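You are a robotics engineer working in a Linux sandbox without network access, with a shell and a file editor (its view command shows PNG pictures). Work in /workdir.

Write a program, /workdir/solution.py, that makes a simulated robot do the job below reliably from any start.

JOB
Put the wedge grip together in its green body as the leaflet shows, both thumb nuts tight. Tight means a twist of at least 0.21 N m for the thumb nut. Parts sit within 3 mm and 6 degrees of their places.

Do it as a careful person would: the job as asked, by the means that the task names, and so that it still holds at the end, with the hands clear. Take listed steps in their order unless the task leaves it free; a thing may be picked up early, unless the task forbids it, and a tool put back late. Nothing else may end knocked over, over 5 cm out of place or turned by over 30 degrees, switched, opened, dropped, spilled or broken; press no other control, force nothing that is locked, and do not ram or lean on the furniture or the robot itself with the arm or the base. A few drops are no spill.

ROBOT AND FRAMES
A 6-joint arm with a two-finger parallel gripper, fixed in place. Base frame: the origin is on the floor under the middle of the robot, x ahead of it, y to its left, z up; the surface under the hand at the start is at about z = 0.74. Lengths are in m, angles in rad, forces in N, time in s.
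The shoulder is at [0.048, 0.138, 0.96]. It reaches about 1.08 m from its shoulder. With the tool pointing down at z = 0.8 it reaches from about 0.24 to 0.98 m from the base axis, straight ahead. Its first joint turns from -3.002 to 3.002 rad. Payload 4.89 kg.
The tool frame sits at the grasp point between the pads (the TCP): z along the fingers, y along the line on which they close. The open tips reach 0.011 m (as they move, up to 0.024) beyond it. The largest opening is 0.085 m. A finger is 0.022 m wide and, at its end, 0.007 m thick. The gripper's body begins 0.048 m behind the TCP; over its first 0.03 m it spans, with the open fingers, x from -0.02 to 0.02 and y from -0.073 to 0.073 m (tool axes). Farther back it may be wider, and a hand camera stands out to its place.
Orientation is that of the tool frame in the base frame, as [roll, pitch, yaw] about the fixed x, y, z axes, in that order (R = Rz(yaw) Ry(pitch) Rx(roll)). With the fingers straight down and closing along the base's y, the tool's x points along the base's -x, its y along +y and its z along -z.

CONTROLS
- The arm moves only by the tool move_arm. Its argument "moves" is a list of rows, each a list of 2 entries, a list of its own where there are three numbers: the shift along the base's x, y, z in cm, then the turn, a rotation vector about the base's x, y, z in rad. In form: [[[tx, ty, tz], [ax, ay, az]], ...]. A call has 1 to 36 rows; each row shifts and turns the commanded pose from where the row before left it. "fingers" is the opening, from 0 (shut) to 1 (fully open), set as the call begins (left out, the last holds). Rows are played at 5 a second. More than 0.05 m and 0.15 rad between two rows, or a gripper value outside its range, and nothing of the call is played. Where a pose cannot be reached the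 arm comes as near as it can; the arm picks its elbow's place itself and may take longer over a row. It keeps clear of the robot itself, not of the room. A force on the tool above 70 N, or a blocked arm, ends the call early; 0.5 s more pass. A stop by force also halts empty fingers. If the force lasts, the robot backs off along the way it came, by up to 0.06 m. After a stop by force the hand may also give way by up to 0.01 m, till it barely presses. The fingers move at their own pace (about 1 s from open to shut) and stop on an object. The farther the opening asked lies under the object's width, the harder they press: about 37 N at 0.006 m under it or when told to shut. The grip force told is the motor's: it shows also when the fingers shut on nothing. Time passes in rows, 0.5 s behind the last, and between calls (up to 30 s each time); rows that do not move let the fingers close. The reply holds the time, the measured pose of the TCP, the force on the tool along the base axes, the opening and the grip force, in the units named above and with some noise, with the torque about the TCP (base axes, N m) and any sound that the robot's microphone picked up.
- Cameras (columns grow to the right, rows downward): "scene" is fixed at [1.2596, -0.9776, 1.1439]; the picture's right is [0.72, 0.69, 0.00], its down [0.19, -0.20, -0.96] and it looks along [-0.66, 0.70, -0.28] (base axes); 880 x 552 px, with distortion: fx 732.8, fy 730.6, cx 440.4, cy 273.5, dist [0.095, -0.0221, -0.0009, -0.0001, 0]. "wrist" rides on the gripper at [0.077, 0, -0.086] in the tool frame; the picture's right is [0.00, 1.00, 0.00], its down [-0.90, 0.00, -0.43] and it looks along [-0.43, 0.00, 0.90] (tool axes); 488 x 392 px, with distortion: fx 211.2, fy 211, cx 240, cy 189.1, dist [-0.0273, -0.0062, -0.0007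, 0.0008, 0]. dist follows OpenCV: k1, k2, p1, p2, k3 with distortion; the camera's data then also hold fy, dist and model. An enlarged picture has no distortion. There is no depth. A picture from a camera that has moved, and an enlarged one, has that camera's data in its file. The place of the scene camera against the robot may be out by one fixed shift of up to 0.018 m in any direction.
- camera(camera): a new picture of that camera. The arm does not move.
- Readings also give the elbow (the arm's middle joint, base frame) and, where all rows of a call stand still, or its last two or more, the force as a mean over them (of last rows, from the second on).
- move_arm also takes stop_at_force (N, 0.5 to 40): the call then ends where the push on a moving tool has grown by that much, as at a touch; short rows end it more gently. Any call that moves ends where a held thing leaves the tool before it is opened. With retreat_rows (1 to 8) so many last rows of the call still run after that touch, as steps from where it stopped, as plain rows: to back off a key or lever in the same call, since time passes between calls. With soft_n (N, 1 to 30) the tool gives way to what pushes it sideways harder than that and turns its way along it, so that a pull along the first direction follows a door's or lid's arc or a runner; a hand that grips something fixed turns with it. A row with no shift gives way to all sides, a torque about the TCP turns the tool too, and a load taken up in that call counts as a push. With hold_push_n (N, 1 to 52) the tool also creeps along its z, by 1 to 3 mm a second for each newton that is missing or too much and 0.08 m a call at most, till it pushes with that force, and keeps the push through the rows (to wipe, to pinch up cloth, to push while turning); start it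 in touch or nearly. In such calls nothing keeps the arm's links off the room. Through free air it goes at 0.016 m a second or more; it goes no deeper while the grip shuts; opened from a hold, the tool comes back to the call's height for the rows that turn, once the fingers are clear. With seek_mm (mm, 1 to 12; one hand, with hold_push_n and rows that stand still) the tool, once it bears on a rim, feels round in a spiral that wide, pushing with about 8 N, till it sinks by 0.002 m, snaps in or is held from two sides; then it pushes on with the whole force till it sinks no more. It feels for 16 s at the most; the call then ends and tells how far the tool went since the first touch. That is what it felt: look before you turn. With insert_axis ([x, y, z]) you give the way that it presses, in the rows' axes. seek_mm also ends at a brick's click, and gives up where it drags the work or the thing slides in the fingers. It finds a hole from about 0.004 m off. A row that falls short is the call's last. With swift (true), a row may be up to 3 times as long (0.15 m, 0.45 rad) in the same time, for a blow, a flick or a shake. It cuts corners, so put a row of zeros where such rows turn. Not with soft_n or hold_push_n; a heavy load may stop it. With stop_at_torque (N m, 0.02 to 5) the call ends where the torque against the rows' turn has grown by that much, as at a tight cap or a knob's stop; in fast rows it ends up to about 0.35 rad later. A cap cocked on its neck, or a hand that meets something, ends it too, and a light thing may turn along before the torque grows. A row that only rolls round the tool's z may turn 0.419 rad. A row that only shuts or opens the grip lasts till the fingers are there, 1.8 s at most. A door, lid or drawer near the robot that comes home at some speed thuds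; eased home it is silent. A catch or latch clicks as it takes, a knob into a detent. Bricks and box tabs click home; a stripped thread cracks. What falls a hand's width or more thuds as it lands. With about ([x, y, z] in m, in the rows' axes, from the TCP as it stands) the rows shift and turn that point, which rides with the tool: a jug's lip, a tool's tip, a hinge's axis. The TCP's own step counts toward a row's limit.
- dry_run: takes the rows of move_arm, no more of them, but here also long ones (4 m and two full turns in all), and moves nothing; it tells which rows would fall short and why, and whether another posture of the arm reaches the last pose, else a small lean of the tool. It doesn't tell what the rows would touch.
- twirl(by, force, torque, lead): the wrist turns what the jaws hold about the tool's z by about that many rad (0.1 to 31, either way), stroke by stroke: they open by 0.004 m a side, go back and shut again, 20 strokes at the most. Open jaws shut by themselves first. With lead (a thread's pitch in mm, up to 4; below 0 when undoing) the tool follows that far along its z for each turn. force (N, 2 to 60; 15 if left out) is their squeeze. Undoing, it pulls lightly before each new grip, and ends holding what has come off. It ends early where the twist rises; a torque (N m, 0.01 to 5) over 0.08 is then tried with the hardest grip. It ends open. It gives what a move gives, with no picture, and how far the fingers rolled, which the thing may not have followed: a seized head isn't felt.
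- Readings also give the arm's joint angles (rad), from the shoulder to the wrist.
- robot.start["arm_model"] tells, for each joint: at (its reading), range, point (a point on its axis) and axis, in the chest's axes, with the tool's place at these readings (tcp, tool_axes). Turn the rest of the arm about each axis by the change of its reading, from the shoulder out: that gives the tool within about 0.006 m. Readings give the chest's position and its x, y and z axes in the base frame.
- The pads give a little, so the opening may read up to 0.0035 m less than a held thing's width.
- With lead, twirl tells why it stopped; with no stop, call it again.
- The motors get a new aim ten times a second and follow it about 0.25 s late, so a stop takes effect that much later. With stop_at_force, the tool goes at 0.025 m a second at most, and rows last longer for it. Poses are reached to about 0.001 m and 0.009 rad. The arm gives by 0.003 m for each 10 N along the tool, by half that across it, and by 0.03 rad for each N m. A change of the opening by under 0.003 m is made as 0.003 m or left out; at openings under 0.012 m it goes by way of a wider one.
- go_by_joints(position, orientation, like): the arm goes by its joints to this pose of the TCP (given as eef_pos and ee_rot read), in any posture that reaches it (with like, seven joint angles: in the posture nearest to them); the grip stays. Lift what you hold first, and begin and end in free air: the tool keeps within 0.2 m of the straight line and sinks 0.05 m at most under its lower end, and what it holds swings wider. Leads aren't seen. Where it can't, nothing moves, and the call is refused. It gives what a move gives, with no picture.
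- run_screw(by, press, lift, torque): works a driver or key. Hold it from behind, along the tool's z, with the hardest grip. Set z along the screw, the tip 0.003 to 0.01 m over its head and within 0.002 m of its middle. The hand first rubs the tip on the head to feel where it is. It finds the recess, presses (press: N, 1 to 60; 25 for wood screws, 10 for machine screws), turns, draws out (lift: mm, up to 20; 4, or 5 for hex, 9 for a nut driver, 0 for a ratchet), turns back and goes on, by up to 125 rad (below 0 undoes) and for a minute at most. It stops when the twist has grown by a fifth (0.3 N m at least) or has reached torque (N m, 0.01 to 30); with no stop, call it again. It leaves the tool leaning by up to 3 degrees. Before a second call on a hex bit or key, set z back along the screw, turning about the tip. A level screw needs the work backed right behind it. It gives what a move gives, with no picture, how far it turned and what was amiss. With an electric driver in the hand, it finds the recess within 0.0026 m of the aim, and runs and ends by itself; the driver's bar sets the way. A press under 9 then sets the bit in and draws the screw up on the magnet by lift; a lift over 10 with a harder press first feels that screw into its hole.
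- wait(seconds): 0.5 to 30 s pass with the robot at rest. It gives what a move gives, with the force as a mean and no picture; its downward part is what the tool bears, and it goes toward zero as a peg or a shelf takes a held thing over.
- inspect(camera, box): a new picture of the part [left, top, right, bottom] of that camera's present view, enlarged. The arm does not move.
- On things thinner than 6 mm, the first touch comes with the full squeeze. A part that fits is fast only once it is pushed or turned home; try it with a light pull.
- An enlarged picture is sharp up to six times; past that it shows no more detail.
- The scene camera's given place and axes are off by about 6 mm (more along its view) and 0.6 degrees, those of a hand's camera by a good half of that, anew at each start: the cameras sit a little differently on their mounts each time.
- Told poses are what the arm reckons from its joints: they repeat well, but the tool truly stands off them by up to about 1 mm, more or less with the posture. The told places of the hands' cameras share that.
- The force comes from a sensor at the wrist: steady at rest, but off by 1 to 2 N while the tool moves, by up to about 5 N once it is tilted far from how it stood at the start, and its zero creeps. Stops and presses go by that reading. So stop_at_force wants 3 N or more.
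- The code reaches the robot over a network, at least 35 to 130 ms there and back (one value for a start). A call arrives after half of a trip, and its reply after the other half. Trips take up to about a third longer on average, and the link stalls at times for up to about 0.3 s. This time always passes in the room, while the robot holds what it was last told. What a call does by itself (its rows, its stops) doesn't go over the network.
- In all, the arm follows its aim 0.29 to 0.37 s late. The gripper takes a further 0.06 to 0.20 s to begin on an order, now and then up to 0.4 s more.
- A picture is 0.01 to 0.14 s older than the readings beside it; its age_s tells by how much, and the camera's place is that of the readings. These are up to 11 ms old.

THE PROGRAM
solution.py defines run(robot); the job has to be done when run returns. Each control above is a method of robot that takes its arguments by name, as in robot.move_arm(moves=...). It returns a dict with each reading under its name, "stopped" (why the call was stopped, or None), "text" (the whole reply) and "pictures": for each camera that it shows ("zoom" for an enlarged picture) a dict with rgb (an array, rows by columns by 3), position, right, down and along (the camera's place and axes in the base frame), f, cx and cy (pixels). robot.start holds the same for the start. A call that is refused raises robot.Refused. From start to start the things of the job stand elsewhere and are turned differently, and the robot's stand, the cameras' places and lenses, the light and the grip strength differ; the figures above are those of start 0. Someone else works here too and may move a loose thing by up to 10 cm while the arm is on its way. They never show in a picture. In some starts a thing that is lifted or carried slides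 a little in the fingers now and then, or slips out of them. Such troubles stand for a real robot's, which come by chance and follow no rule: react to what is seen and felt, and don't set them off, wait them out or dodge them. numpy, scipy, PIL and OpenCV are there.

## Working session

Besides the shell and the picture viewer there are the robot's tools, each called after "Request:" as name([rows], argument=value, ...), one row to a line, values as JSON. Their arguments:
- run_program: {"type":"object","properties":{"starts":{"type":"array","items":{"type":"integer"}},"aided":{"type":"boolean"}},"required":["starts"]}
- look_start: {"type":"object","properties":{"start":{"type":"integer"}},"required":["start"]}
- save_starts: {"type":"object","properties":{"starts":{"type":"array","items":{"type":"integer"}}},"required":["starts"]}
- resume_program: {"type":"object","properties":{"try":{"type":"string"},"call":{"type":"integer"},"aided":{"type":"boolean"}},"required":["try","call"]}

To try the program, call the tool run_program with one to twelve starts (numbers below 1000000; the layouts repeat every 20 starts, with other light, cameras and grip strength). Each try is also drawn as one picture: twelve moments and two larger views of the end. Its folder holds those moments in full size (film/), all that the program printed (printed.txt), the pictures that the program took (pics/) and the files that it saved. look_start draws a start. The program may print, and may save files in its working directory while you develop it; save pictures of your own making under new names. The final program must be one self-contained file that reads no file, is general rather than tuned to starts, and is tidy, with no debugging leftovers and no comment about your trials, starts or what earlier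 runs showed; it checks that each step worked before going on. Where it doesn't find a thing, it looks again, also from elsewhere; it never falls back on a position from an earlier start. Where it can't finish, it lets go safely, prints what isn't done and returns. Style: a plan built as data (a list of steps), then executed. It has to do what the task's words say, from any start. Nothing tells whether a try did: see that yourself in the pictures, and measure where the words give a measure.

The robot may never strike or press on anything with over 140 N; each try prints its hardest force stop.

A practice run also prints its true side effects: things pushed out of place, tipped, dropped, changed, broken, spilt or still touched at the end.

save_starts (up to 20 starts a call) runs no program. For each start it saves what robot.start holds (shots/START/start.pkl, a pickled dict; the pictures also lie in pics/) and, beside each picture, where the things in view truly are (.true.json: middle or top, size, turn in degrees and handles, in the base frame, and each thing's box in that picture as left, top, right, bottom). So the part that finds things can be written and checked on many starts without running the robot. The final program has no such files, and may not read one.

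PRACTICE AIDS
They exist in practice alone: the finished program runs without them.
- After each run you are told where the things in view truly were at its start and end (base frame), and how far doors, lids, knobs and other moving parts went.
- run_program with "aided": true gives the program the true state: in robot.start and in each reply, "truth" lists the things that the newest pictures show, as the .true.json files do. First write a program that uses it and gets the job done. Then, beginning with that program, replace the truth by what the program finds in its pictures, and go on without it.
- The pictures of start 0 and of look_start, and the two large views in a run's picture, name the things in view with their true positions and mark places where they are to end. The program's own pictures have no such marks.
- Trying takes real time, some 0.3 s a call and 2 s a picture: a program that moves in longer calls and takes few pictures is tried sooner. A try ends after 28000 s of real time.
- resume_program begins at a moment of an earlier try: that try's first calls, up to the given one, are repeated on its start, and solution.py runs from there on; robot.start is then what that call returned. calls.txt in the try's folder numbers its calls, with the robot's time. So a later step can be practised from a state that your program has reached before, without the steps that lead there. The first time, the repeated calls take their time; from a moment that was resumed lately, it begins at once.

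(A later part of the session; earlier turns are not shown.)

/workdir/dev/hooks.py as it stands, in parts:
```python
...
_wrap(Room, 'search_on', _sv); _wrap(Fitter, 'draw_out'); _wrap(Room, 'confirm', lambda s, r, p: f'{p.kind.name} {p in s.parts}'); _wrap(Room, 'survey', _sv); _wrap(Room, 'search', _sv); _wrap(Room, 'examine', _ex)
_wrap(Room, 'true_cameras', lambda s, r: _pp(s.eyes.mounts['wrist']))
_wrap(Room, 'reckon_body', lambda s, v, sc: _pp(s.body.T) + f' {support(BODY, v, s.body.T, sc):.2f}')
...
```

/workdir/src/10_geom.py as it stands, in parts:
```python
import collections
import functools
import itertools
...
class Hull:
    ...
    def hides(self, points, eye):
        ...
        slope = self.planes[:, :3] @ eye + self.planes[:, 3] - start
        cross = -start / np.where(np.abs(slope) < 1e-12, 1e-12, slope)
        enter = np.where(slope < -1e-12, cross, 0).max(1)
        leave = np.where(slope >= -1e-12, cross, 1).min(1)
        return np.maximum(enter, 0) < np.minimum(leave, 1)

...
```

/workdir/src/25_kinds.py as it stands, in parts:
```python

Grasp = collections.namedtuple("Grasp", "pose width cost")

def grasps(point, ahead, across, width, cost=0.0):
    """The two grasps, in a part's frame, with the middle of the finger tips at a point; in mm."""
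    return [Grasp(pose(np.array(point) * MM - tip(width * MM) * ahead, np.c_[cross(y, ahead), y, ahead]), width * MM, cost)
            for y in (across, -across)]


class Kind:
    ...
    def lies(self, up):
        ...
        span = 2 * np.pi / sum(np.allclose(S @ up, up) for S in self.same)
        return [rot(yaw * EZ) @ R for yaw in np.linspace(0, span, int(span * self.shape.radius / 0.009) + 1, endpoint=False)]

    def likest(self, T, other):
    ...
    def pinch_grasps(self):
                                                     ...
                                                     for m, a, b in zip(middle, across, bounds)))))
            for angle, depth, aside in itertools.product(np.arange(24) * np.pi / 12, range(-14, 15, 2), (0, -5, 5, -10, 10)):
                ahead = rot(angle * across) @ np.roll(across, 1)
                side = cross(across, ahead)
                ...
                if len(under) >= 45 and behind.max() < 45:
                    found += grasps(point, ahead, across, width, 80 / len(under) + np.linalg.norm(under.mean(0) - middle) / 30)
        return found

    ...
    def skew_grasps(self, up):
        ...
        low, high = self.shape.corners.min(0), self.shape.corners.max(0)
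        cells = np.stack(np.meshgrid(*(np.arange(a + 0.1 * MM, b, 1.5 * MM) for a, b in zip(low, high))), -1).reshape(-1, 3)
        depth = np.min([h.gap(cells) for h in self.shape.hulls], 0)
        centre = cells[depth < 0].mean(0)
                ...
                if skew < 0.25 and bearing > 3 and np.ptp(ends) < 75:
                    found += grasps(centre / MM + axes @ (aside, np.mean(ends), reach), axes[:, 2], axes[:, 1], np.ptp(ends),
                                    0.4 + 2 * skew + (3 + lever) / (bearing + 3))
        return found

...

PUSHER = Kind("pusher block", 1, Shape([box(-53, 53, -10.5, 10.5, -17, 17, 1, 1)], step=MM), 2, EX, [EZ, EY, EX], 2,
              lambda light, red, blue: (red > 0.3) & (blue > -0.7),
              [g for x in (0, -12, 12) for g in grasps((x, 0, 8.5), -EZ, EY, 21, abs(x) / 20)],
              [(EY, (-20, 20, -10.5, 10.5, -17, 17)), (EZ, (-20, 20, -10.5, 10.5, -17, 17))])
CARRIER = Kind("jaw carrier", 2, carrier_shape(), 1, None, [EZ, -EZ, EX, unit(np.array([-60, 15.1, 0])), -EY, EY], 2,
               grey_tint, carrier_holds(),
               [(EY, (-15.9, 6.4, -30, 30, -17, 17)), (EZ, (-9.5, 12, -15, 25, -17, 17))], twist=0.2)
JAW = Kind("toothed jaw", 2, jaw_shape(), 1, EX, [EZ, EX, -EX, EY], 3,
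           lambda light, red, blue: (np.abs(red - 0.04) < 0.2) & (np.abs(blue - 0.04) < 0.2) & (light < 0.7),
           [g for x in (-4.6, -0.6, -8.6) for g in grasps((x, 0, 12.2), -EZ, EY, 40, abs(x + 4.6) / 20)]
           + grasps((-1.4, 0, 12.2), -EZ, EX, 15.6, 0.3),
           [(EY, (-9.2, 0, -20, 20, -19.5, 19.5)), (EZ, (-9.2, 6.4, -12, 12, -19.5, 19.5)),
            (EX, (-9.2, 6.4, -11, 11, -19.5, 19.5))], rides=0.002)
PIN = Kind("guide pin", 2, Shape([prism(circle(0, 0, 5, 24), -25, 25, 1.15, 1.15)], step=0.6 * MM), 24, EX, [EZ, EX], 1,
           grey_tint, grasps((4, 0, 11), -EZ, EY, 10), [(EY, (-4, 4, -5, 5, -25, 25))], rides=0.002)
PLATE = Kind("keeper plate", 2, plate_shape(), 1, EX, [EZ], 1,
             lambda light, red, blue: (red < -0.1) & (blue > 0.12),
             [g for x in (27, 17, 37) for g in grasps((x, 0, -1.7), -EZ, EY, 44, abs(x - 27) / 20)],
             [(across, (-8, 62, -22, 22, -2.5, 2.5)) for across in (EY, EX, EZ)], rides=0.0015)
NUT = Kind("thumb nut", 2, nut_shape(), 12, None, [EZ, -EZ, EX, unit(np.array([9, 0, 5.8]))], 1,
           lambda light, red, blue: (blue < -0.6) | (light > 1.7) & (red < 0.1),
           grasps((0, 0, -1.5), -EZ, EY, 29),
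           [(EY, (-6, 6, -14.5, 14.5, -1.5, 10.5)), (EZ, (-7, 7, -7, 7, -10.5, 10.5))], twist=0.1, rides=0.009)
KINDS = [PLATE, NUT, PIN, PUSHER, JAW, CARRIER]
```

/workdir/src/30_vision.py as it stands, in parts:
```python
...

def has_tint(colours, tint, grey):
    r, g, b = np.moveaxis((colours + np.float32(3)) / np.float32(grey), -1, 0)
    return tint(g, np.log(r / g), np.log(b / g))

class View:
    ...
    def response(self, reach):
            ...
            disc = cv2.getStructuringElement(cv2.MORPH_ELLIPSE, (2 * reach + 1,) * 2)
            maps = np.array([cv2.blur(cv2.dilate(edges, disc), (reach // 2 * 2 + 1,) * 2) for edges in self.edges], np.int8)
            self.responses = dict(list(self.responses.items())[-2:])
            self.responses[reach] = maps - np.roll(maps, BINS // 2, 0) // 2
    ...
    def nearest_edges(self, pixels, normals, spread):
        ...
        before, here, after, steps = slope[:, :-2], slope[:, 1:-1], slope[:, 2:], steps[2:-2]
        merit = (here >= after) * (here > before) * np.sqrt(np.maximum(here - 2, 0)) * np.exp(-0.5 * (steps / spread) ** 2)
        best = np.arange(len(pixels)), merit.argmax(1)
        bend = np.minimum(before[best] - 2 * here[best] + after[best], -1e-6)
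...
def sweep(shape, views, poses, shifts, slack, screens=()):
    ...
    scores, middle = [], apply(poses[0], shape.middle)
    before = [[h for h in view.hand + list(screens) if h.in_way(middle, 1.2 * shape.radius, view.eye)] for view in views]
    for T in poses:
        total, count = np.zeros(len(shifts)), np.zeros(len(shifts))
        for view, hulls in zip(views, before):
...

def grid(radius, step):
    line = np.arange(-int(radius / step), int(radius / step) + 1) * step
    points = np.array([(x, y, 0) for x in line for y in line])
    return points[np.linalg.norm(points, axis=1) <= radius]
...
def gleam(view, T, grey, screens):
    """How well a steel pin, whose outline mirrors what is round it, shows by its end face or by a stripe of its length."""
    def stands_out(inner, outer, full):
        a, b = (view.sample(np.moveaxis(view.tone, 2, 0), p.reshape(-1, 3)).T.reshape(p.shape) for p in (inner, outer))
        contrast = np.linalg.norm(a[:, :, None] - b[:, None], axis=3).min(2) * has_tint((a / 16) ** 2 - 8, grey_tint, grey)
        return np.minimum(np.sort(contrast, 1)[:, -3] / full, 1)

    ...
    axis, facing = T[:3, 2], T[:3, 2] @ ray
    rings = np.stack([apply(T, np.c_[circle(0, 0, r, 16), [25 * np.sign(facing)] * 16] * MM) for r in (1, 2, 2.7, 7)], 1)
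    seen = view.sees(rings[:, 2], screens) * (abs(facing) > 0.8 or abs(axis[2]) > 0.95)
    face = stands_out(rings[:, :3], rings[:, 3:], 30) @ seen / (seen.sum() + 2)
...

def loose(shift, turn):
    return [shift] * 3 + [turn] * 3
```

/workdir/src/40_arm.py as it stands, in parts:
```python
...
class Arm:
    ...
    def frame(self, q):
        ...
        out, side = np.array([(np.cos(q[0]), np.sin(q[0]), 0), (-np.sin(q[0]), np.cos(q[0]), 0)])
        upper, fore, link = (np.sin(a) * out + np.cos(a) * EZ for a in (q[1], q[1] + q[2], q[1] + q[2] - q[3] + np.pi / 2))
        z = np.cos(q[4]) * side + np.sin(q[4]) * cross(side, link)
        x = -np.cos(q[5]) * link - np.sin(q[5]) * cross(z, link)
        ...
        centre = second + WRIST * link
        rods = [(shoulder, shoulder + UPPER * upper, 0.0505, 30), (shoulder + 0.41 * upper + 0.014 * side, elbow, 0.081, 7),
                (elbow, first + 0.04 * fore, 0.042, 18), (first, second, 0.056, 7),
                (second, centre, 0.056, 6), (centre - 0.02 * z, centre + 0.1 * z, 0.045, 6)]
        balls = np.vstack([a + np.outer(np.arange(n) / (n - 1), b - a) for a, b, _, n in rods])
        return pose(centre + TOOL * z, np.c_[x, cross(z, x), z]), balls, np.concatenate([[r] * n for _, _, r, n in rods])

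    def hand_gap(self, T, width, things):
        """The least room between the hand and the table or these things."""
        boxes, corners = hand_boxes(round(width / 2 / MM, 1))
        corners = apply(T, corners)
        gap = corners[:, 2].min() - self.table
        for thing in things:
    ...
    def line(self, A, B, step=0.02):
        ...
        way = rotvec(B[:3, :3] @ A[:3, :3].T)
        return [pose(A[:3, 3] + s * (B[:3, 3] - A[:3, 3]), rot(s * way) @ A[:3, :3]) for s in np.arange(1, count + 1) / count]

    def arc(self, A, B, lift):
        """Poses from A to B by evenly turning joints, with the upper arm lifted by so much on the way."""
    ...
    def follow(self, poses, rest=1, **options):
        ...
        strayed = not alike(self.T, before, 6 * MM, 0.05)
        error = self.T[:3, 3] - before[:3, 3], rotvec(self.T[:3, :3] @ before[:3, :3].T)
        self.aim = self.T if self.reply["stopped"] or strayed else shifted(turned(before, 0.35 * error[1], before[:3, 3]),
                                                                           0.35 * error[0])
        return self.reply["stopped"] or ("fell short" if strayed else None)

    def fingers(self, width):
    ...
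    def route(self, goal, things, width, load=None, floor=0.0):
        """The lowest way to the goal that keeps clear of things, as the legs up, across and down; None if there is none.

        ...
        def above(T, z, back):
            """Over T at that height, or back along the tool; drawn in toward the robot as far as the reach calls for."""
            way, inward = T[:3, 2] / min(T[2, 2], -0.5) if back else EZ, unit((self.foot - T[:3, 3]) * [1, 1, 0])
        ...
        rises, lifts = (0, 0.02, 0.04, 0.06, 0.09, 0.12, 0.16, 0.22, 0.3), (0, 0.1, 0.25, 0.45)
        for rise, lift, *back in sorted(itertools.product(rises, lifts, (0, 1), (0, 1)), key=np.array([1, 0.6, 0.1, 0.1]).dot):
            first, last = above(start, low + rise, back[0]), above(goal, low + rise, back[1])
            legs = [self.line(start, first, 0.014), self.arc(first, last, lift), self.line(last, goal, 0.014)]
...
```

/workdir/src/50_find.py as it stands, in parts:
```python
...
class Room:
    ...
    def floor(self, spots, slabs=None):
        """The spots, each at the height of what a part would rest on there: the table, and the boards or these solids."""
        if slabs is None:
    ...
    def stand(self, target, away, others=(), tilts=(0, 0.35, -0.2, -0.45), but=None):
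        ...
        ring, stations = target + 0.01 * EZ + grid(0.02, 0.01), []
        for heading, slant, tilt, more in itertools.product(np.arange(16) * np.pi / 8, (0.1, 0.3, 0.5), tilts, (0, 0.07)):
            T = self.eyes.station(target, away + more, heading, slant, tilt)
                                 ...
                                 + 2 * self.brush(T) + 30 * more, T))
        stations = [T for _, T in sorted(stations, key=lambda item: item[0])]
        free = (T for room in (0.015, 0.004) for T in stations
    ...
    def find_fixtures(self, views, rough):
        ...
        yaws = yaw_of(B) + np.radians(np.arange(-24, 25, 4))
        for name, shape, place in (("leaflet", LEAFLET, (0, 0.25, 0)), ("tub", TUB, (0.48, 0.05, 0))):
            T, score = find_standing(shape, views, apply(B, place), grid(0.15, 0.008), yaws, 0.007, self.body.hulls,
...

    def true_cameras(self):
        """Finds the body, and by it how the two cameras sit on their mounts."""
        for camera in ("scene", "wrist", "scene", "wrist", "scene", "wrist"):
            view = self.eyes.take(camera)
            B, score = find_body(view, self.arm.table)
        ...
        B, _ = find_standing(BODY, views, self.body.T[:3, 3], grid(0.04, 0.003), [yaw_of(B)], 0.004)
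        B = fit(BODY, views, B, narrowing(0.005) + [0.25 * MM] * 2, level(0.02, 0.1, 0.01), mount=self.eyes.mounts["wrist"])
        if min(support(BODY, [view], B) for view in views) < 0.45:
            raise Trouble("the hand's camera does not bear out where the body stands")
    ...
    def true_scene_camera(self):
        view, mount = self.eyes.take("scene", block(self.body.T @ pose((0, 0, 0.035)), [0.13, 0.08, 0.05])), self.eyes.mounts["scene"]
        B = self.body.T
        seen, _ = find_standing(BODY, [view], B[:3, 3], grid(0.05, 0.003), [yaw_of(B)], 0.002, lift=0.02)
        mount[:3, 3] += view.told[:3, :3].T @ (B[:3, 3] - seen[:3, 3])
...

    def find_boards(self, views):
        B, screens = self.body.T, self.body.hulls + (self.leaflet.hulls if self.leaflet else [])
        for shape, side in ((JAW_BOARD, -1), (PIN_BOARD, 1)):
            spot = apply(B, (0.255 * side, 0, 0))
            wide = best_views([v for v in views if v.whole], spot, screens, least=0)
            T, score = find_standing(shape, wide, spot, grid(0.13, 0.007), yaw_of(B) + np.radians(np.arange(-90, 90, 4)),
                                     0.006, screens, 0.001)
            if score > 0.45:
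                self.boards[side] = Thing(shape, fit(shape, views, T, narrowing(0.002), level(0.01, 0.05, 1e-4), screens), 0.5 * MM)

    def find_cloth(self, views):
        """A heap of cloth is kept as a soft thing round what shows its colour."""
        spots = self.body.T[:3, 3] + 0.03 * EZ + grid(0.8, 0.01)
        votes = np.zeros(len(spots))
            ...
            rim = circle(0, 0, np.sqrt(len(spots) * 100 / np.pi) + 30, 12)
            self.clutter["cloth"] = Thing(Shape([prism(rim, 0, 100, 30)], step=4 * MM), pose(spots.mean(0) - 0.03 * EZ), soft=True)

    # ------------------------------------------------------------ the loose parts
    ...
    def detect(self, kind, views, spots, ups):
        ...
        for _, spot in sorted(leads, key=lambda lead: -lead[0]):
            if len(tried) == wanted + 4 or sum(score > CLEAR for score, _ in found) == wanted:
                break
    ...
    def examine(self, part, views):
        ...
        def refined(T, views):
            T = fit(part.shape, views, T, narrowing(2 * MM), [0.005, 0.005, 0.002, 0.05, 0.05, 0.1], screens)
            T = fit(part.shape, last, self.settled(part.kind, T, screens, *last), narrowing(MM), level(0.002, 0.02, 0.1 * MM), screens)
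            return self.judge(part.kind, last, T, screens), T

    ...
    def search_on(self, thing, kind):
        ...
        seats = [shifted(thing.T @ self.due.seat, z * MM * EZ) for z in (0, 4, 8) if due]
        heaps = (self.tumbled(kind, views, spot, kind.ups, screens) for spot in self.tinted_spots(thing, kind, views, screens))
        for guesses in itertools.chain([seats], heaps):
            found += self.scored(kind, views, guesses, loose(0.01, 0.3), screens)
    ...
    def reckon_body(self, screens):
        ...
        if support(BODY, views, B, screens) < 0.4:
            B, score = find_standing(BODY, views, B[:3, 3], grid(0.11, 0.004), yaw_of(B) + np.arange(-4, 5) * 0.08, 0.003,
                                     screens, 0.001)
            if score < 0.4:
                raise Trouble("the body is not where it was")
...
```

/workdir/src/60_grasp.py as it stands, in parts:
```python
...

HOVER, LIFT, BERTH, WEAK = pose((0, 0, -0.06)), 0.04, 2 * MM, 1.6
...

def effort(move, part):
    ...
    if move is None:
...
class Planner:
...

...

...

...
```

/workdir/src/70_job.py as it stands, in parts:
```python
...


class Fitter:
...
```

```bash
cd /workdir; export OMP_NUM_THREADS=1; rm -rf /tmp/src_bak5; cp -r src /tmp/src_bak5; cat > /tmp/e.py <<'E'
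exec(open('/workdir/tools/ed.py').read())
f='src/10_geom.py'
sub(f,'import collections\n','''"""Puts the wedge grip together in its green body, in the leaflet's order, and tightens both thumb nuts.

The things of the job are found by fitting their shapes to the edges in the cameras' pictures. PLAN, at the
end of this file, lists the steps. In each, a part is taken (and turned over on the table if it lies the wrong
way), lined up over its seat by sight, lowered by touch, and looked at once more before the next step begins.
"""
import collections
''')
sub(f,'''        cross = -start / np.where(np.abs(slope) < 1e-12, 1e-12, slope)
        enter = np.where(slope < -1e-12, cross, 0).max(1)
        leave = np.where(slope >= -1e-12, cross, 1).min(1)
''','''        meet = -start / np.where(np.abs(slope) < 1e-12, 1e-12, slope)
        enter = np.where(slope < -1e-12, meet, 0).max(1)
        leave = np.where(slope >= -1e-12, meet, 1).min(1)
''')
f='src/25_kinds.py'
sub(f,'Grasp = collections','# ---------------------------------------------------------------- the kinds of part, and how they may be held\n\nGrasp = collections')
sub(f,'''    return [Grasp(pose(np.array(point) * MM - tip(width * MM) * ahead, np.c_[cross(y, ahead), y, ahead]), width * MM, cost)
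            for y in (across, -across)]
''','''    tcp = np.array(point) * MM - tip(width * MM) * ahead
    return [Grasp(pose(tcp, np.c_[cross(y, ahead), y, ahead]), width * MM, cost) for y in (across, -across)]
''')
sub(f,'''        return [rot(yaw * EZ) @ R for yaw in np.linspace(0, span, int(span * self.shape.radius / 0.009) + 1, endpoint=False)]
''','''        count = int(span * self.shape.radius / 0.009) + 1
        return [rot(yaw * EZ) @ R for yaw in np.linspace(0, span, count, endpoint=False)]
''')
sub(f,'''            for angle, depth, aside in itertools.product(np.arange(24) * np.pi / 12, range(-14, 15, 2), (0, -5, 5, -10, 10)):
''','''            angles = np.arange(24) * np.pi / 12
            for angle, depth, aside in itertools.product(angles, range(-14, 15, 2), (0, -5, 5, -10, 10)):
''')
sub(f,'''                    found += grasps(point, ahead, across, width, 80 / len(under) + np.linalg.norm(under.mean(0) - middle) / 30)
''','''                    cost = 80 / len(under) + np.linalg.norm(under.mean(0) - middle) / 30
                    found += grasps(point, ahead, across, width, cost)
''')
sub(f,'''        cells = np.stack(np.meshgrid(*(np.arange(a + 0.1 * MM, b, 1.5 * MM) for a, b in zip(low, high))), -1).reshape(-1, 3)
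''','''        lines = [np.arange(a + 0.1 * MM, b, 1.5 * MM) for a, b in zip(low, high)]
        cells = np.stack(np.meshgrid(*lines), -1).reshape(-1, 3)
''')
sub(f,'''                    found += grasps(centre / MM + axes @ (aside, np.mean(ends), reach), axes[:, 2], axes[:, 1], np.ptp(ends),
                                    0.4 + 2 * skew + (3 + lever) / (bearing + 3))
''','''                    point = centre / MM + axes @ (aside, np.mean(ends), reach)
                    cost = 0.4 + 2 * skew + (3 + lever) / (bearing + 3)
                    found += grasps(point, axes[:, 2], axes[:, 1], np.ptp(ends), cost)
''')
cut(f,'PUSHER = Kind(',None,'''PUSHER = Kind(
    "pusher block", count=1, shape=Shape([box(-53, 53, -10.5, 10.5, -17, 17, 1, 1)], step=MM),
    turns=2, flip=EX, ups=[EZ, EY, EX], usual=2,
    tint=lambda light, red, blue: (red > 0.3) & (blue > -0.7),
    holds=[g for x in (0, -12, 12) for g in grasps((x, 0, 8.5), -EZ, EY, 21, abs(x) / 20)],
    pinches=[(across, (-20, 20, -10.5, 10.5, -17, 17)) for across in (EY, EZ)])
CARRIER = Kind(
    "jaw carrier", count=2, shape=carrier_shape(),
    turns=1, flip=None, ups=[EZ, -EZ, EX, unit(np.array([-60, 15.1, 0])), -EY, EY], usual=2,
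    tint=grey_tint, holds=carrier_holds(),
    pinches=[(EY, (-15.9, 6.4, -30, 30, -17, 17)), (EZ, (-9.5, 12, -15, 25, -17, 17))], twist=0.2)
JAW = Kind(
    "toothed jaw", count=2, shape=jaw_shape(),
    turns=1, flip=EX, ups=[EZ, EX, -EX, EY], usual=3,
    tint=lambda light, red, blue: (np.abs(red - 0.04) < 0.2) & (np.abs(blue - 0.04) < 0.2) & (light < 0.7),
    holds=[g for x in (-4.6, -0.6, -8.6) for g in grasps((x, 0, 12.2), -EZ, EY, 40, abs(x + 4.6) / 20)]
    + grasps((-1.4, 0, 12.2), -EZ, EX, 15.6, 0.3),
    pinches=[(EY, (-9.2, 0, -20, 20, -19.5, 19.5)), (EZ, (-9.2, 6.4, -12, 12, -19.5, 19.5)),
             (EX, (-9.2, 6.4, -11, 11, -19.5, 19.5))], rides=0.002)
PIN = Kind(
    "guide pin", count=2, shape=Shape([prism(circle(0, 0, 5, 24), -25, 25, 1.15, 1.15)], step=0.6 * MM),
    turns=24, flip=EX, ups=[EZ, EX], usual=1,
    tint=grey_tint, holds=grasps((4, 0, 11), -EZ, EY, 10),
    pinches=[(EY, (-4, 4, -5, 5, -25, 25))], rides=0.002)
PLATE = Kind(
    "keeper plate", count=2, shape=plate_shape(),
    turns=1, flip=EX, ups=[EZ], usual=1,
    tint=lambda light, red, blue: (red < -0.1) & (blue > 0.12),
    holds=[g for x in (27, 17, 37) for g in grasps((x, 0, -1.7), -EZ, EY, 44, abs(x - 27) / 20)],
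    pinches=[(across, (-8, 62, -22, 22, -2.5, 2.5)) for across in (EY, EX, EZ)], rides=0.0015)
NUT = Kind(
    "thumb nut", count=2, shape=nut_shape(),
    turns=12, flip=None, ups=[EZ, -EZ, EX, unit(np.array([9, 0, 5.8]))], usual=1,
    tint=lambda light, red, blue: (blue < -0.6) | (light > 1.7) & (red < 0.1),
    holds=grasps((0, 0, -1.5), -EZ, EY, 29),
    pinches=[(EY, (-6, 6, -14.5, 14.5, -1.5, 10.5)), (EZ, (-7, 7, -7, 7, -10.5, 10.5))], twist=0.1, rides=0.009)
KINDS = [PLATE, NUT, PIN, PUSHER, JAW, CARRIER]
''')
f='src/30_vision.py'
sub(f,'''            maps = np.array([cv2.blur(cv2.dilate(edges, disc), (reach // 2 * 2 + 1,) * 2) for edges in self.edges], np.int8)
''','''            window = (reach // 2 * 2 + 1,) * 2
            maps = np.array([cv2.blur(cv2.dilate(edges, disc), window) for edges in self.edges], np.int8)
''')
sub(f,'''        merit = (here >= after) * (here > before) * np.sqrt(np.maximum(here - 2, 0)) * np.exp(-0.5 * (steps / spread) ** 2)
''','''        peak = (here >= after) * (here > before)
        merit = peak * np.sqrt(np.maximum(here - 2, 0)) * np.exp(-0.5 * (steps / spread) ** 2)
''')
sub(f,'''    before = [[h for h in view.hand + list(screens) if h.in_way(middle, 1.2 * shape.radius, view.eye)] for view in views]
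''','''    before = [[h for h in view.hand + list(screens) if h.in_way(middle, 1.2 * shape.radius, view.eye)]
              for view in views]
''')
sub(f,'''"""How well a steel pin, whose outline mirrors what is round it, shows by its end face or by a stripe of its length."""''',
'''"""How well a steel pin, whose outline mirrors what is round it, shows by its end face or a stripe along it."""''')
sub(f,'''        contrast = np.linalg.norm(a[:, :, None] - b[:, None], axis=3).min(2) * has_tint((a / 16) ** 2 - 8, grey_tint, grey)
''','''        steel = has_tint((a / 16) ** 2 - 8, grey_tint, grey)
        contrast = np.linalg.norm(a[:, :, None] - b[:, None], axis=3).min(2) * steel
''')
sub(f,'''    rings = np.stack([apply(T, np.c_[circle(0, 0, r, 16), [25 * np.sign(facing)] * 16] * MM) for r in (1, 2, 2.7, 7)], 1)
''','''    end = [25 * np.sign(facing)] * 16
    rings = np.stack([apply(T, np.c_[circle(0, 0, r, 16), end] * MM) for r in (1, 2, 2.7, 7)], 1)
''')
sub(f,'''def has_tint(colours, tint, grey):
''','''def has_tint(colours, tint, grey):
    """Which colours pass a tint's test, taken beside the grey of the table."""
''')
sub(f,'''def grid(radius, step):
''','''def grid(radius, step):
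    """Level points that fill a circle round the origin."""
''')
sub(f,'''def loose(shift, turn):
''','''def loose(shift, turn):
    """The give of a thing that may lie any way."""
''')
f='src/40_arm.py'
sub(f,'''        upper, fore, link = (np.sin(a) * out + np.cos(a) * EZ for a in (q[1], q[1] + q[2], q[1] + q[2] - q[3] + np.pi / 2))
''','''        leans = q[1], q[1] + q[2], q[1] + q[2] - q[3] + np.pi / 2
        upper, fore, link = (np.sin(a) * out + np.cos(a) * EZ for a in leans)
''')
cut(f,'        rods = [(shoulder','    def hand_gap(','''        rods = [(shoulder, shoulder + UPPER * upper, 0.0505, 30),
                (shoulder + 0.41 * upper + 0.014 * side, elbow, 0.081, 7),
                (elbow, first + 0.04 * fore, 0.042, 18),
                (first, second, 0.056, 7),
                (second, centre, 0.056, 6),
                (centre - 0.02 * z, centre + 0.1 * z, 0.045, 6)]
        balls = np.vstack([a + np.outer(np.arange(n) / (n - 1), b - a) for a, b, _, n in rods])
        radii = np.concatenate([[r] * n for _, _, r, n in rods])
        return pose(centre + TOOL * z, np.c_[x, cross(z, x), z]), balls, radii

''')
sub(f,'''        return [pose(A[:3, 3] + s * (B[:3, 3] - A[:3, 3]), rot(s * way) @ A[:3, :3]) for s in np.arange(1, count + 1) / count]
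''','''        return [pose(A[:3, 3] + s * (B[:3, 3] - A[:3, 3]), rot(s * way) @ A[:3, :3])
                for s in np.arange(1, count + 1) / count]
''')
sub(f,'''        error = self.T[:3, 3] - before[:3, 3], rotvec(self.T[:3, :3] @ before[:3, :3].T)
        self.aim = self.T if self.reply["stopped"] or strayed else shifted(turned(before, 0.35 * error[1], before[:3, 3]),
                                                                           0.35 * error[0])
        return self.reply["stopped"] or ("fell short" if strayed else None)
''','''        if self.reply["stopped"] or strayed:
            self.aim = self.T
            return self.reply["stopped"] or "fell short"
        shift, turn = self.T[:3, 3] - before[:3, 3], rotvec(self.T[:3, :3] @ before[:3, :3].T)
        self.aim = shifted(turned(before, 0.35 * turn, before[:3, 3]), 0.35 * shift)
        return None
''')
sub(f,'''"""The lowest way to the goal that keeps clear of things, as the legs up, across and down; None if there is none.''',
'''"""The lowest way to the goal that keeps clear of things, as the legs up, across and down; or None.''')
sub(f,'''"""Over T at that height, or back along the tool; drawn in toward the robot as far as the reach calls for."""''',
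'''"""Over T at that height, or back along the tool; drawn in toward the robot where the reach calls for it."""''')
sub(f,'''        for rise, lift, *back in sorted(itertools.product(rises, lifts, (0, 1), (0, 1)), key=np.array([1, 0.6, 0.1, 0.1]).dot):
''','''        ways = itertools.product(rises, lifts, (0, 1), (0, 1))
        for rise, lift, *back in sorted(ways, key=np.array([1, 0.6, 0.1, 0.1]).dot):
''')
f='src/50_find.py'
sub(f,'''        if len(chosen) < most and view.scale(point) > least and view.inside(view.project(ring), 3).all() and view.sees(ring, screens).mean() > 0.4 \\
                and all(np.linalg.norm(view.eye - v.eye) > 0.02 for v in chosen):
''','''        if (len(chosen) < most and view.scale(point) > least and view.inside(view.project(ring), 3).all()
                and view.sees(ring, screens).mean() > 0.4
                and all(np.linalg.norm(view.eye - v.eye) > 0.02 for v in chosen)):
''')
sub(f,'''"""The spots, each at the height of what a part would rest on there: the table, and the boards or these solids."""''',
'''"""The spots, each at the height of what a part would rest on: the table, and the boards or these solids."""''')
cut(f,'''        for heading, slant, tilt, more in''','''        stations = [T for _, T in sorted''','''        headings = np.arange(16) * np.pi / 8
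        for heading, slant, tilt, more in itertools.product(headings, (0.1, 0.3, 0.5), tilts, (0, 0.07)):
            T = self.eyes.station(target, away + more, heading, slant, tilt)
            q, eye = self.arm.joints(T), self.eyes.place("wrist", T)[:3, 3]
            if q is not None:
                ray, hidden = unit(eye - target), np.zeros(len(ring), bool)
                for hull in screens:
                    if hull.in_way(target, 0.03, eye):
                        hidden |= hull.hides(ring, eye)
                repeat = sum(max(0, 0.7 - np.arccos(min(ray @ unit(other - target), 1))) for other in others)
                swing = 0 if here is None else np.abs(q - here).max()
                stations.append((4 * repeat + 4 * hidden.mean() + 0.25 * swing + 0.5 * abs(slant - tilt - 0.3)
                                 + 2 * self.brush(T) + 30 * more, T))
''')
sub(f,'''        B = fit(BODY, views, B, narrowing(0.005) + [0.25 * MM] * 2, level(0.02, 0.1, 0.01), mount=self.eyes.mounts["wrist"])
''','''        B = fit(BODY, views, B, narrowing(0.005) + [0.25 * MM] * 2, level(0.02, 0.1, 0.01), mount=mount)
''')
sub(f,'''        """Finds the body, and by it how the two cameras sit on their mounts."""
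        for camera in ("scene", "wrist", "scene", "wrist", "scene", "wrist"):
''','''        """Finds the body, and by it how the hand's camera sits on its mount; gives that camera's views."""
        mount = self.eyes.mounts["wrist"] = np.eye(4)
        for camera in ("scene", "wrist") * 3:
''')
sub(f,'def true_cameras(self)','def true_hand_camera(self)')
sub(f,'''        view, mount = self.eyes.take("scene", block(self.body.T @ pose((0, 0, 0.035)), [0.13, 0.08, 0.05])), self.eyes.mounts["scene"]
        B = self.body.T
''','''        """Finds, by the body, how the scene camera sits on its mount."""
        B, mount = self.body.T, self.eyes.mounts["scene"]
        view = self.eyes.take("scene", block(B @ pose((0, 0, 0.035)), [0.13, 0.08, 0.05]))
''')
cut(f,'''    def find_boards(self''','''    def find_cloth(''','''    def find_boards(self, views):
        """Finds the two boards, which lie beyond the ends of the body."""
        B, screens = self.body.T, self.body.hulls + (self.leaflet.hulls if self.leaflet else [])
        yaws = yaw_of(B) + np.radians(np.arange(-90, 90, 4))
        for shape, side in ((JAW_BOARD, -1), (PIN_BOARD, 1)):
            spot = apply(B, (0.255 * side, 0, 0))
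            wide = best_views([v for v in views if v.whole], spot, screens, least=0)
            T, score = find_standing(shape, wide, spot, grid(0.13, 0.007), yaws, 0.006, screens, 0.001)
            if score > 0.45:
                T = fit(shape, views, T, narrowing(0.002), level(0.01, 0.05, 1e-4), screens)
                self.boards[side] = Thing(shape, T, 0.5 * MM)

''')
sub(f,'''            self.clutter["cloth"] = Thing(Shape([prism(rim, 0, 100, 30)], step=4 * MM), pose(spots.mean(0) - 0.03 * EZ), soft=True)
''','''            heap = Shape([prism(rim, 0, 100, 30)], step=4 * MM)
            self.clutter["cloth"] = Thing(heap, pose(spots.mean(0) - 0.03 * EZ), soft=True)
''')
sub(f,'''            T = fit(part.shape, last, self.settled(part.kind, T, screens, *last), narrowing(MM), level(0.002, 0.02, 0.1 * MM), screens)
''','''            T = self.settled(part.kind, T, screens, views[-1])
            T = fit(part.shape, last, T, narrowing(MM), level(0.002, 0.02, 0.1 * MM), screens)
''')
sub(f,'''        heaps = (self.tumbled(kind, views, spot, kind.ups, screens) for spot in self.tinted_spots(thing, kind, views, screens))
''','''        spots = self.tinted_spots(thing, kind, views, screens)
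        heaps = (self.tumbled(kind, views, spot, kind.ups, screens) for spot in spots)
''')
sub(f,'''            B, score = find_standing(BODY, views, B[:3, 3], grid(0.11, 0.004), yaw_of(B) + np.arange(-4, 5) * 0.08, 0.003,
                                     screens, 0.001)
''','''            yaws = yaw_of(B) + np.arange(-4, 5) * 0.08
            B, score = find_standing(BODY, views, B[:3, 3], grid(0.11, 0.004), yaws, 0.003, screens, 0.001)
''')
sub(f,'''            if len(tried) == wanted + 4''','''            if len(tried) == wanted + 4''')
sub(f,'''            if seeing and all(np.linalg.norm(spot - other) > 0.015 for other in tried) \\
                    and all(part.gap(spot[None] + 5 * MM * EZ) > 0 for _, part in found):
''','''            if (seeing and all(np.linalg.norm(spot - other) > 0.015 for other in tried)
                    and all(part.gap(spot[None] + 5 * MM * EZ) > 0 for _, part in found)):
''')
f='src/60_grasp.py'
sub(f,'''        shut = min(self.arm.hand_gap(S, grasp.width, things) for S in (tool, shifted(tool, LIFT * EZ))) if links > 0 else -1
''','''        if links <= 0:
            return np.inf, None
        shut = min(self.arm.hand_gap(S, grasp.width, things) for S in (tool, shifted(tool, LIFT * EZ)))
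''')
sub(f,'''            if gap > 0.3 * MM and cost + tight < best[0] and self.arm.hand_gap(tool, opening, [Thing(part.shape, T)]) > 0:
''','''            if (gap > 0.3 * MM and cost + tight < best[0]
                    and self.arm.hand_gap(tool, opening, [Thing(part.shape, T)]) > 0):
''')
sub(f,'''        spots = apply(self.room.body.T, [(x, y, 0) for x in (-0.08, -0.04, 0, 0.04, 0.08) for y in (-0.13, -0.16, -0.2)])
''','''        spots = [(x, y, 0) for x in (-0.08, -0.04, 0, 0.04, 0.08) for y in (-0.13, -0.16, -0.2)]
''')
sub(f,'''        return max(spots, key=merit)''','''        return max(apply(self.room.body.T, spots), key=merit)''')
sub(f,'''                    poses = [part.kind.resting(rot((outward + k * np.pi / 4) * EZ) @ R, spot) for k in range(8)]
                    later = np.array([self.onward(part, T, seat) + 5 * alike(part.kind.likest(T, part.T), part.T, 0.03, 0.3)
                                      for T in poses])
''','''                    poses = [part.kind.resting(rot((heading + k * np.pi / 4) * EZ) @ R, spot) for k in range(8)]
                    as_now = np.array([alike(part.kind.likest(T, part.T), part.T, 0.03, 0.3) for T in poses])
                    later = np.array([self.onward(part, T, seat) for T in poses]) + 5 * as_now
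''')
sub(f,"best, ends, outward = Move","best, ends, heading = Move")
sub(f,"outward, options = np.arctan2(*(part.middle","heading, options = np.arctan2(*(part.middle")
sub(f,"R = rot((outward + swing) * EZ)","R = rot((heading + swing) * EZ)")
sub(f,'''        for choices, ups, handicap in ((kind.pinch_grasps, nearer, 0.5), (kind.pinch_grasps, [up], delay), (None, [up], delay)):
            if least > handicap + 1:
                other = self.carry_over(part, seat, choices or kind.skew_grasps(tuple(up)), ups, spot)
''','''        for skew, ups, handicap in ((False, nearer, 0.5), (False, [up], delay), (True, [up], delay)):
            if least > handicap + 1:
                choices = kind.skew_grasps(tuple(up)) if skew else kind.pinch_grasps
                other = self.carry_over(part, seat, choices, ups, spot)
''')
sub(f,'''            if min(room(shifted(tool, shift)) for shift in (0, *shifts)) > BERTH \\
                    and min(arm.load_gap(load, things) for load in loads) > -MM:
''','''            if (min(room(shifted(tool, shift)) for shift in (0, *shifts)) > BERTH
                    and min(arm.load_gap(load, things) for load in loads) > -MM):
''')
sub(f,'''HOVER, LIFT, BERTH, WEAK = pose((0, 0, -0.06)), 0.04, 2 * MM, 1.6
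''','''HOVER = pose((0, 0, -0.06))  # from where the tool comes in to a grasp
LIFT = 0.04                  # how far a part is raised before it is carried
BERTH = 2 * MM               # the least room round the arm's links
WEAK = 1.6                   # the cost from which a grasp is too poor to trust

# A grasp on a part at start, with the openings before it and after it, that brings the part to end: its seat or not.
''')
sub(f,'''    """What it takes to bring a part to its seat, beginning with this move."""''','''    """What it takes to bring a part to its seat, beginning with this move; parts without one come last, by lot."""''')
f='src/70_job.py'
sub(f,'''        for T, handicap in [(guess, 0)] + [(T, 0.03) for T in best_guesses(part.shape, views, swung, slid, MM, 3, screens)]:
            T = fit(part.shape, views, T, narrowing(1.5 * MM), [2 * MM, 0.4 * MM, MM, 0.01, 0.05, part.kind.twist], screens, axes)
''','''        for T, handicap in [(guess, 0)] + [(T, 0.03) for T in slipped]:
            T = fit(part.shape, views, T, narrowing(1.5 * MM), give, screens, axes)
''')
sub(f,'''@ axes.T
        found = []
''','''@ axes.T
        slipped = best_guesses(part.shape, views, swung, slid, MM, 3, screens)
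        give, found = [2 * MM, 0.4 * MM, MM, 0.01, 0.05, part.kind.twist], []
''')
sub(f,'''        carriers = [p for p in self.room.parts if p.kind is CARRIER and p.seat is not None and p.seat[0, 3] * step.seat[0, 3] > 0]
        return carriers[0] if carriers and step.kind in (JAW, PIN) else None
''','''        """The carrier that a step's part goes into, if it is a jaw or a pin."""
        carriers = [p for p in self.room.parts if p.kind is CARRIER and p.seat is not None and step.kind in (JAW, PIN)]
        return next((p for p in carriers if p.seat[0, 3] * step.seat[0, 3] > 0), None)
''')
sub(f,'''                host.put(fit(host.shape, views + wide, host.T, narrowing(MM), level(0.5 * MM, 0.01, 0.2 * MM), room.screens(host)))
''','''                give = level(0.5 * MM, 0.01, 0.2 * MM)
                host.put(fit(host.shape, views + wide, host.T, narrowing(MM), give, room.screens(host)))
''')
sub(f,'''            if arm.hand_gap(tool, arm.width, room.things(part)) < -1.2 * MM or tool[2, 2] > -0.96 or arm.joints(tool) is None:
''','''            cramped = arm.hand_gap(tool, arm.width, room.things(part)) < -1.2 * MM
            if cramped or tool[2, 2] > -0.96 or arm.joints(tool) is None:
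''')
sub(f,'''"""The parts to choose from for a step: one that lies on the body, else those that are the right way up, else any."""''',
'''"""The parts to choose from for a step: those on the body, else those that are the right way up, else any."""''')
sub(f,'''            move, part = min(((self.planner.choose(part, seat), part) for part in spare), key=lambda item: effort(*item))
''','''            move, part = min(((self.planner.choose(p, seat), p) for p in spare), key=lambda item: effort(*item))
''')
sub(f,'''PITCH, GOES = 1.25, 16
''','''PITCH = 1.25  # of the studs, in mm
GOES = 16     # how often a step is tried
''')
sub(f,'''    def look_round(self):
        self.room.survey(self.room.true_cameras())
''','''    def look_round(self):
        """Finds the body, what stands round it, and the loose parts."""
        for _ in range(3):
            try:
                return self.room.survey(self.room.true_hand_camera())
            except (Trouble, ValueError, self.robot.Refused) as trouble:
                print(f"looking round: {trouble}")
        raise Impasse("the work cannot be made out")
''')
sub(f,'''    def seen_again(self, part, views):
''','''    def seen_again(self, part, views):
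        """Makes sure that a part is still there; else looks for it, and ends this go."""
''')
sub(f,'''    def give_up(self, tool, why):
''','''    def give_up(self, tool, why):
        """Ends this go, and marks the tool's pose so that the next go tries another."""
''')
sub('dev/hooks.py',"'true_cameras'","'true_hand_camera'")
E
python /tmp/e.py; python tools/build.py; awk 'length>120 {print FILENAME":"FNR": "$0}' src/*.py; grep -rn true_cameras tools dev | cut -c1-80
```

```text
2111 lines
```

```bash
cd /workdir; export OMP_NUM_THREADS=1; cat > /tmp/e.py <<'E'
exec(open('/workdir/tools/ed.py').read())
cut('src/80_plan.py','def run(robot):',None,'''def run(robot):
    fitter, left = Fitter(robot), list(PLAN)
    try:
        fitter.look_round()
        while left and fitter.do(left[0]):
            left.pop(0)
    except Exception as reason:  # whatever ends the work, the hand lets go and says what is left
        print(f"stopped: {reason}")
    fitter.stand_clear()
    print("not done: " + ", ".join(step.name for step in left) if left else "the wedge grip is together")
''')
E
python /tmp/e.py; python tools/build.py; python - <<'E'
import ast,collections,re
src=open('/workdir/solution.py').read(); t=ast.parse(src)
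loads=collections.Counter()
for n in ast.walk(t):
    if isinstance(n,ast.Name) and isinstance(n.ctx,ast.Load): loads[n.id]+=1
    if isinstance(n,ast.Attribute) and isinstance(n.ctx,ast.Load): loads[n.attr]+=1
for n in ast.walk(t):
    if isinstance(n,(ast.FunctionDef,ast.ClassDef)) and not loads[n.name] and not n.name.startswith('__'): print('unused def',n.name)
    if isinstance(n,ast.Attribute) and isinstance(n.ctx,ast.Store) and not loads[n.attr]: print('unused attr',n.attr)
    if isinstance(n,ast.alias) and not loads[n.asname or n.name]: print('unused import',n.name)
for n in t.body:
    if isinstance(n,ast.Assign):
        for x in ast.walk(n):
            if isinstance(x,ast.Name) and isinstance(x.ctx,ast.Store) and not loads[x.id]: print('unused const',x.id)
for f in ast.walk(t):
    if isinstance(f,ast.FunctionDef):
        L={x.id for x in ast.walk(f) if isinstance(x,ast.Name) and isinstance(x.ctx,ast.Load)}
        S={x.id for x in ast.walk(f) if isinstance(x,ast.Name) and isinstance(x.ctx,ast.Store)}|{a.arg for a in f.args.args}
        u=S-L-{'_','self'}
        if u: print(f.name,u)
import builtins,symtable
g={n.name for n in t.body if isinstance(n,(ast.FunctionDef,ast.ClassDef))}|{x.id for n in t.body if isinstance(n,ast.Assign) for x in ast.walk(n) if isinstance(x,ast.Name) and isinstance(x.ctx,ast.Store)}|{(a.asname or a.name) for n in t.body if isinstance(n,(ast.Import,ast.ImportFrom)) for a in n.names}
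def walk(s):
    for y in s.get_symbols():
        if y.is_global() and y.is_referenced() and y.get_name() not in g and not hasattr(builtins,y.get_name()): print('undefined',s.get_name(),y.get_name())
    for c in s.get_children(): walk(c)
walk(symtable.symtable(src,'s','exec'))
print([w for w in ('truth','open(','pickle','trial','debug','TODO') if w in src], max(map(len,src.split('\n'))))
E
python -c "import solution; print([s.name for s in solution.PLAN])"; cat > /tmp/n.txt <<'E'

## 03:00 UTC
Hooked build: 20/20 unaided (starts 120-139). Source tidied (<=120 cols); unscrew replaced by screwing on in place; forearm model lengthened; back_off guards retreats.
Next: hook-free batches on fresh start numbers (>=200).
E
```

```text
2111 lines
unused def run
green_tint {'light'}
cloth_tint {'light'}
find_fixtures {'name'}
[] 120
['pusher block', 'right jaw carrier', 'left jaw carrier', 'right toothed jaw', 'left toothed jaw', 'right guide pin', 'left guide pin', 'right keeper plate', 'left keeper plate', 'right thumb nut', 'left thumb nut']
```

```bash
cd /workdir; export OMP_NUM_THREADS=1; cat > /tmp/e.py <<'E'
exec(open('/workdir/tools/ed.py').read())
sub('src/50_find.py','''for name, shape, place in (("leaflet", LEAFLET, (0, 0.25, 0)), ("tub", TUB, (0.48, 0.05, 0))):''','''for shape, place in ((LEAFLET, (0, 0.25, 0)), (TUB, (0.48, 0.05, 0))):''')
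E
python /tmp/e.py; python tools/build.py; md5sum solution.py
```

```text
2111 lines
daf886aa10c166a9404116c3c691248e  solution.py
```

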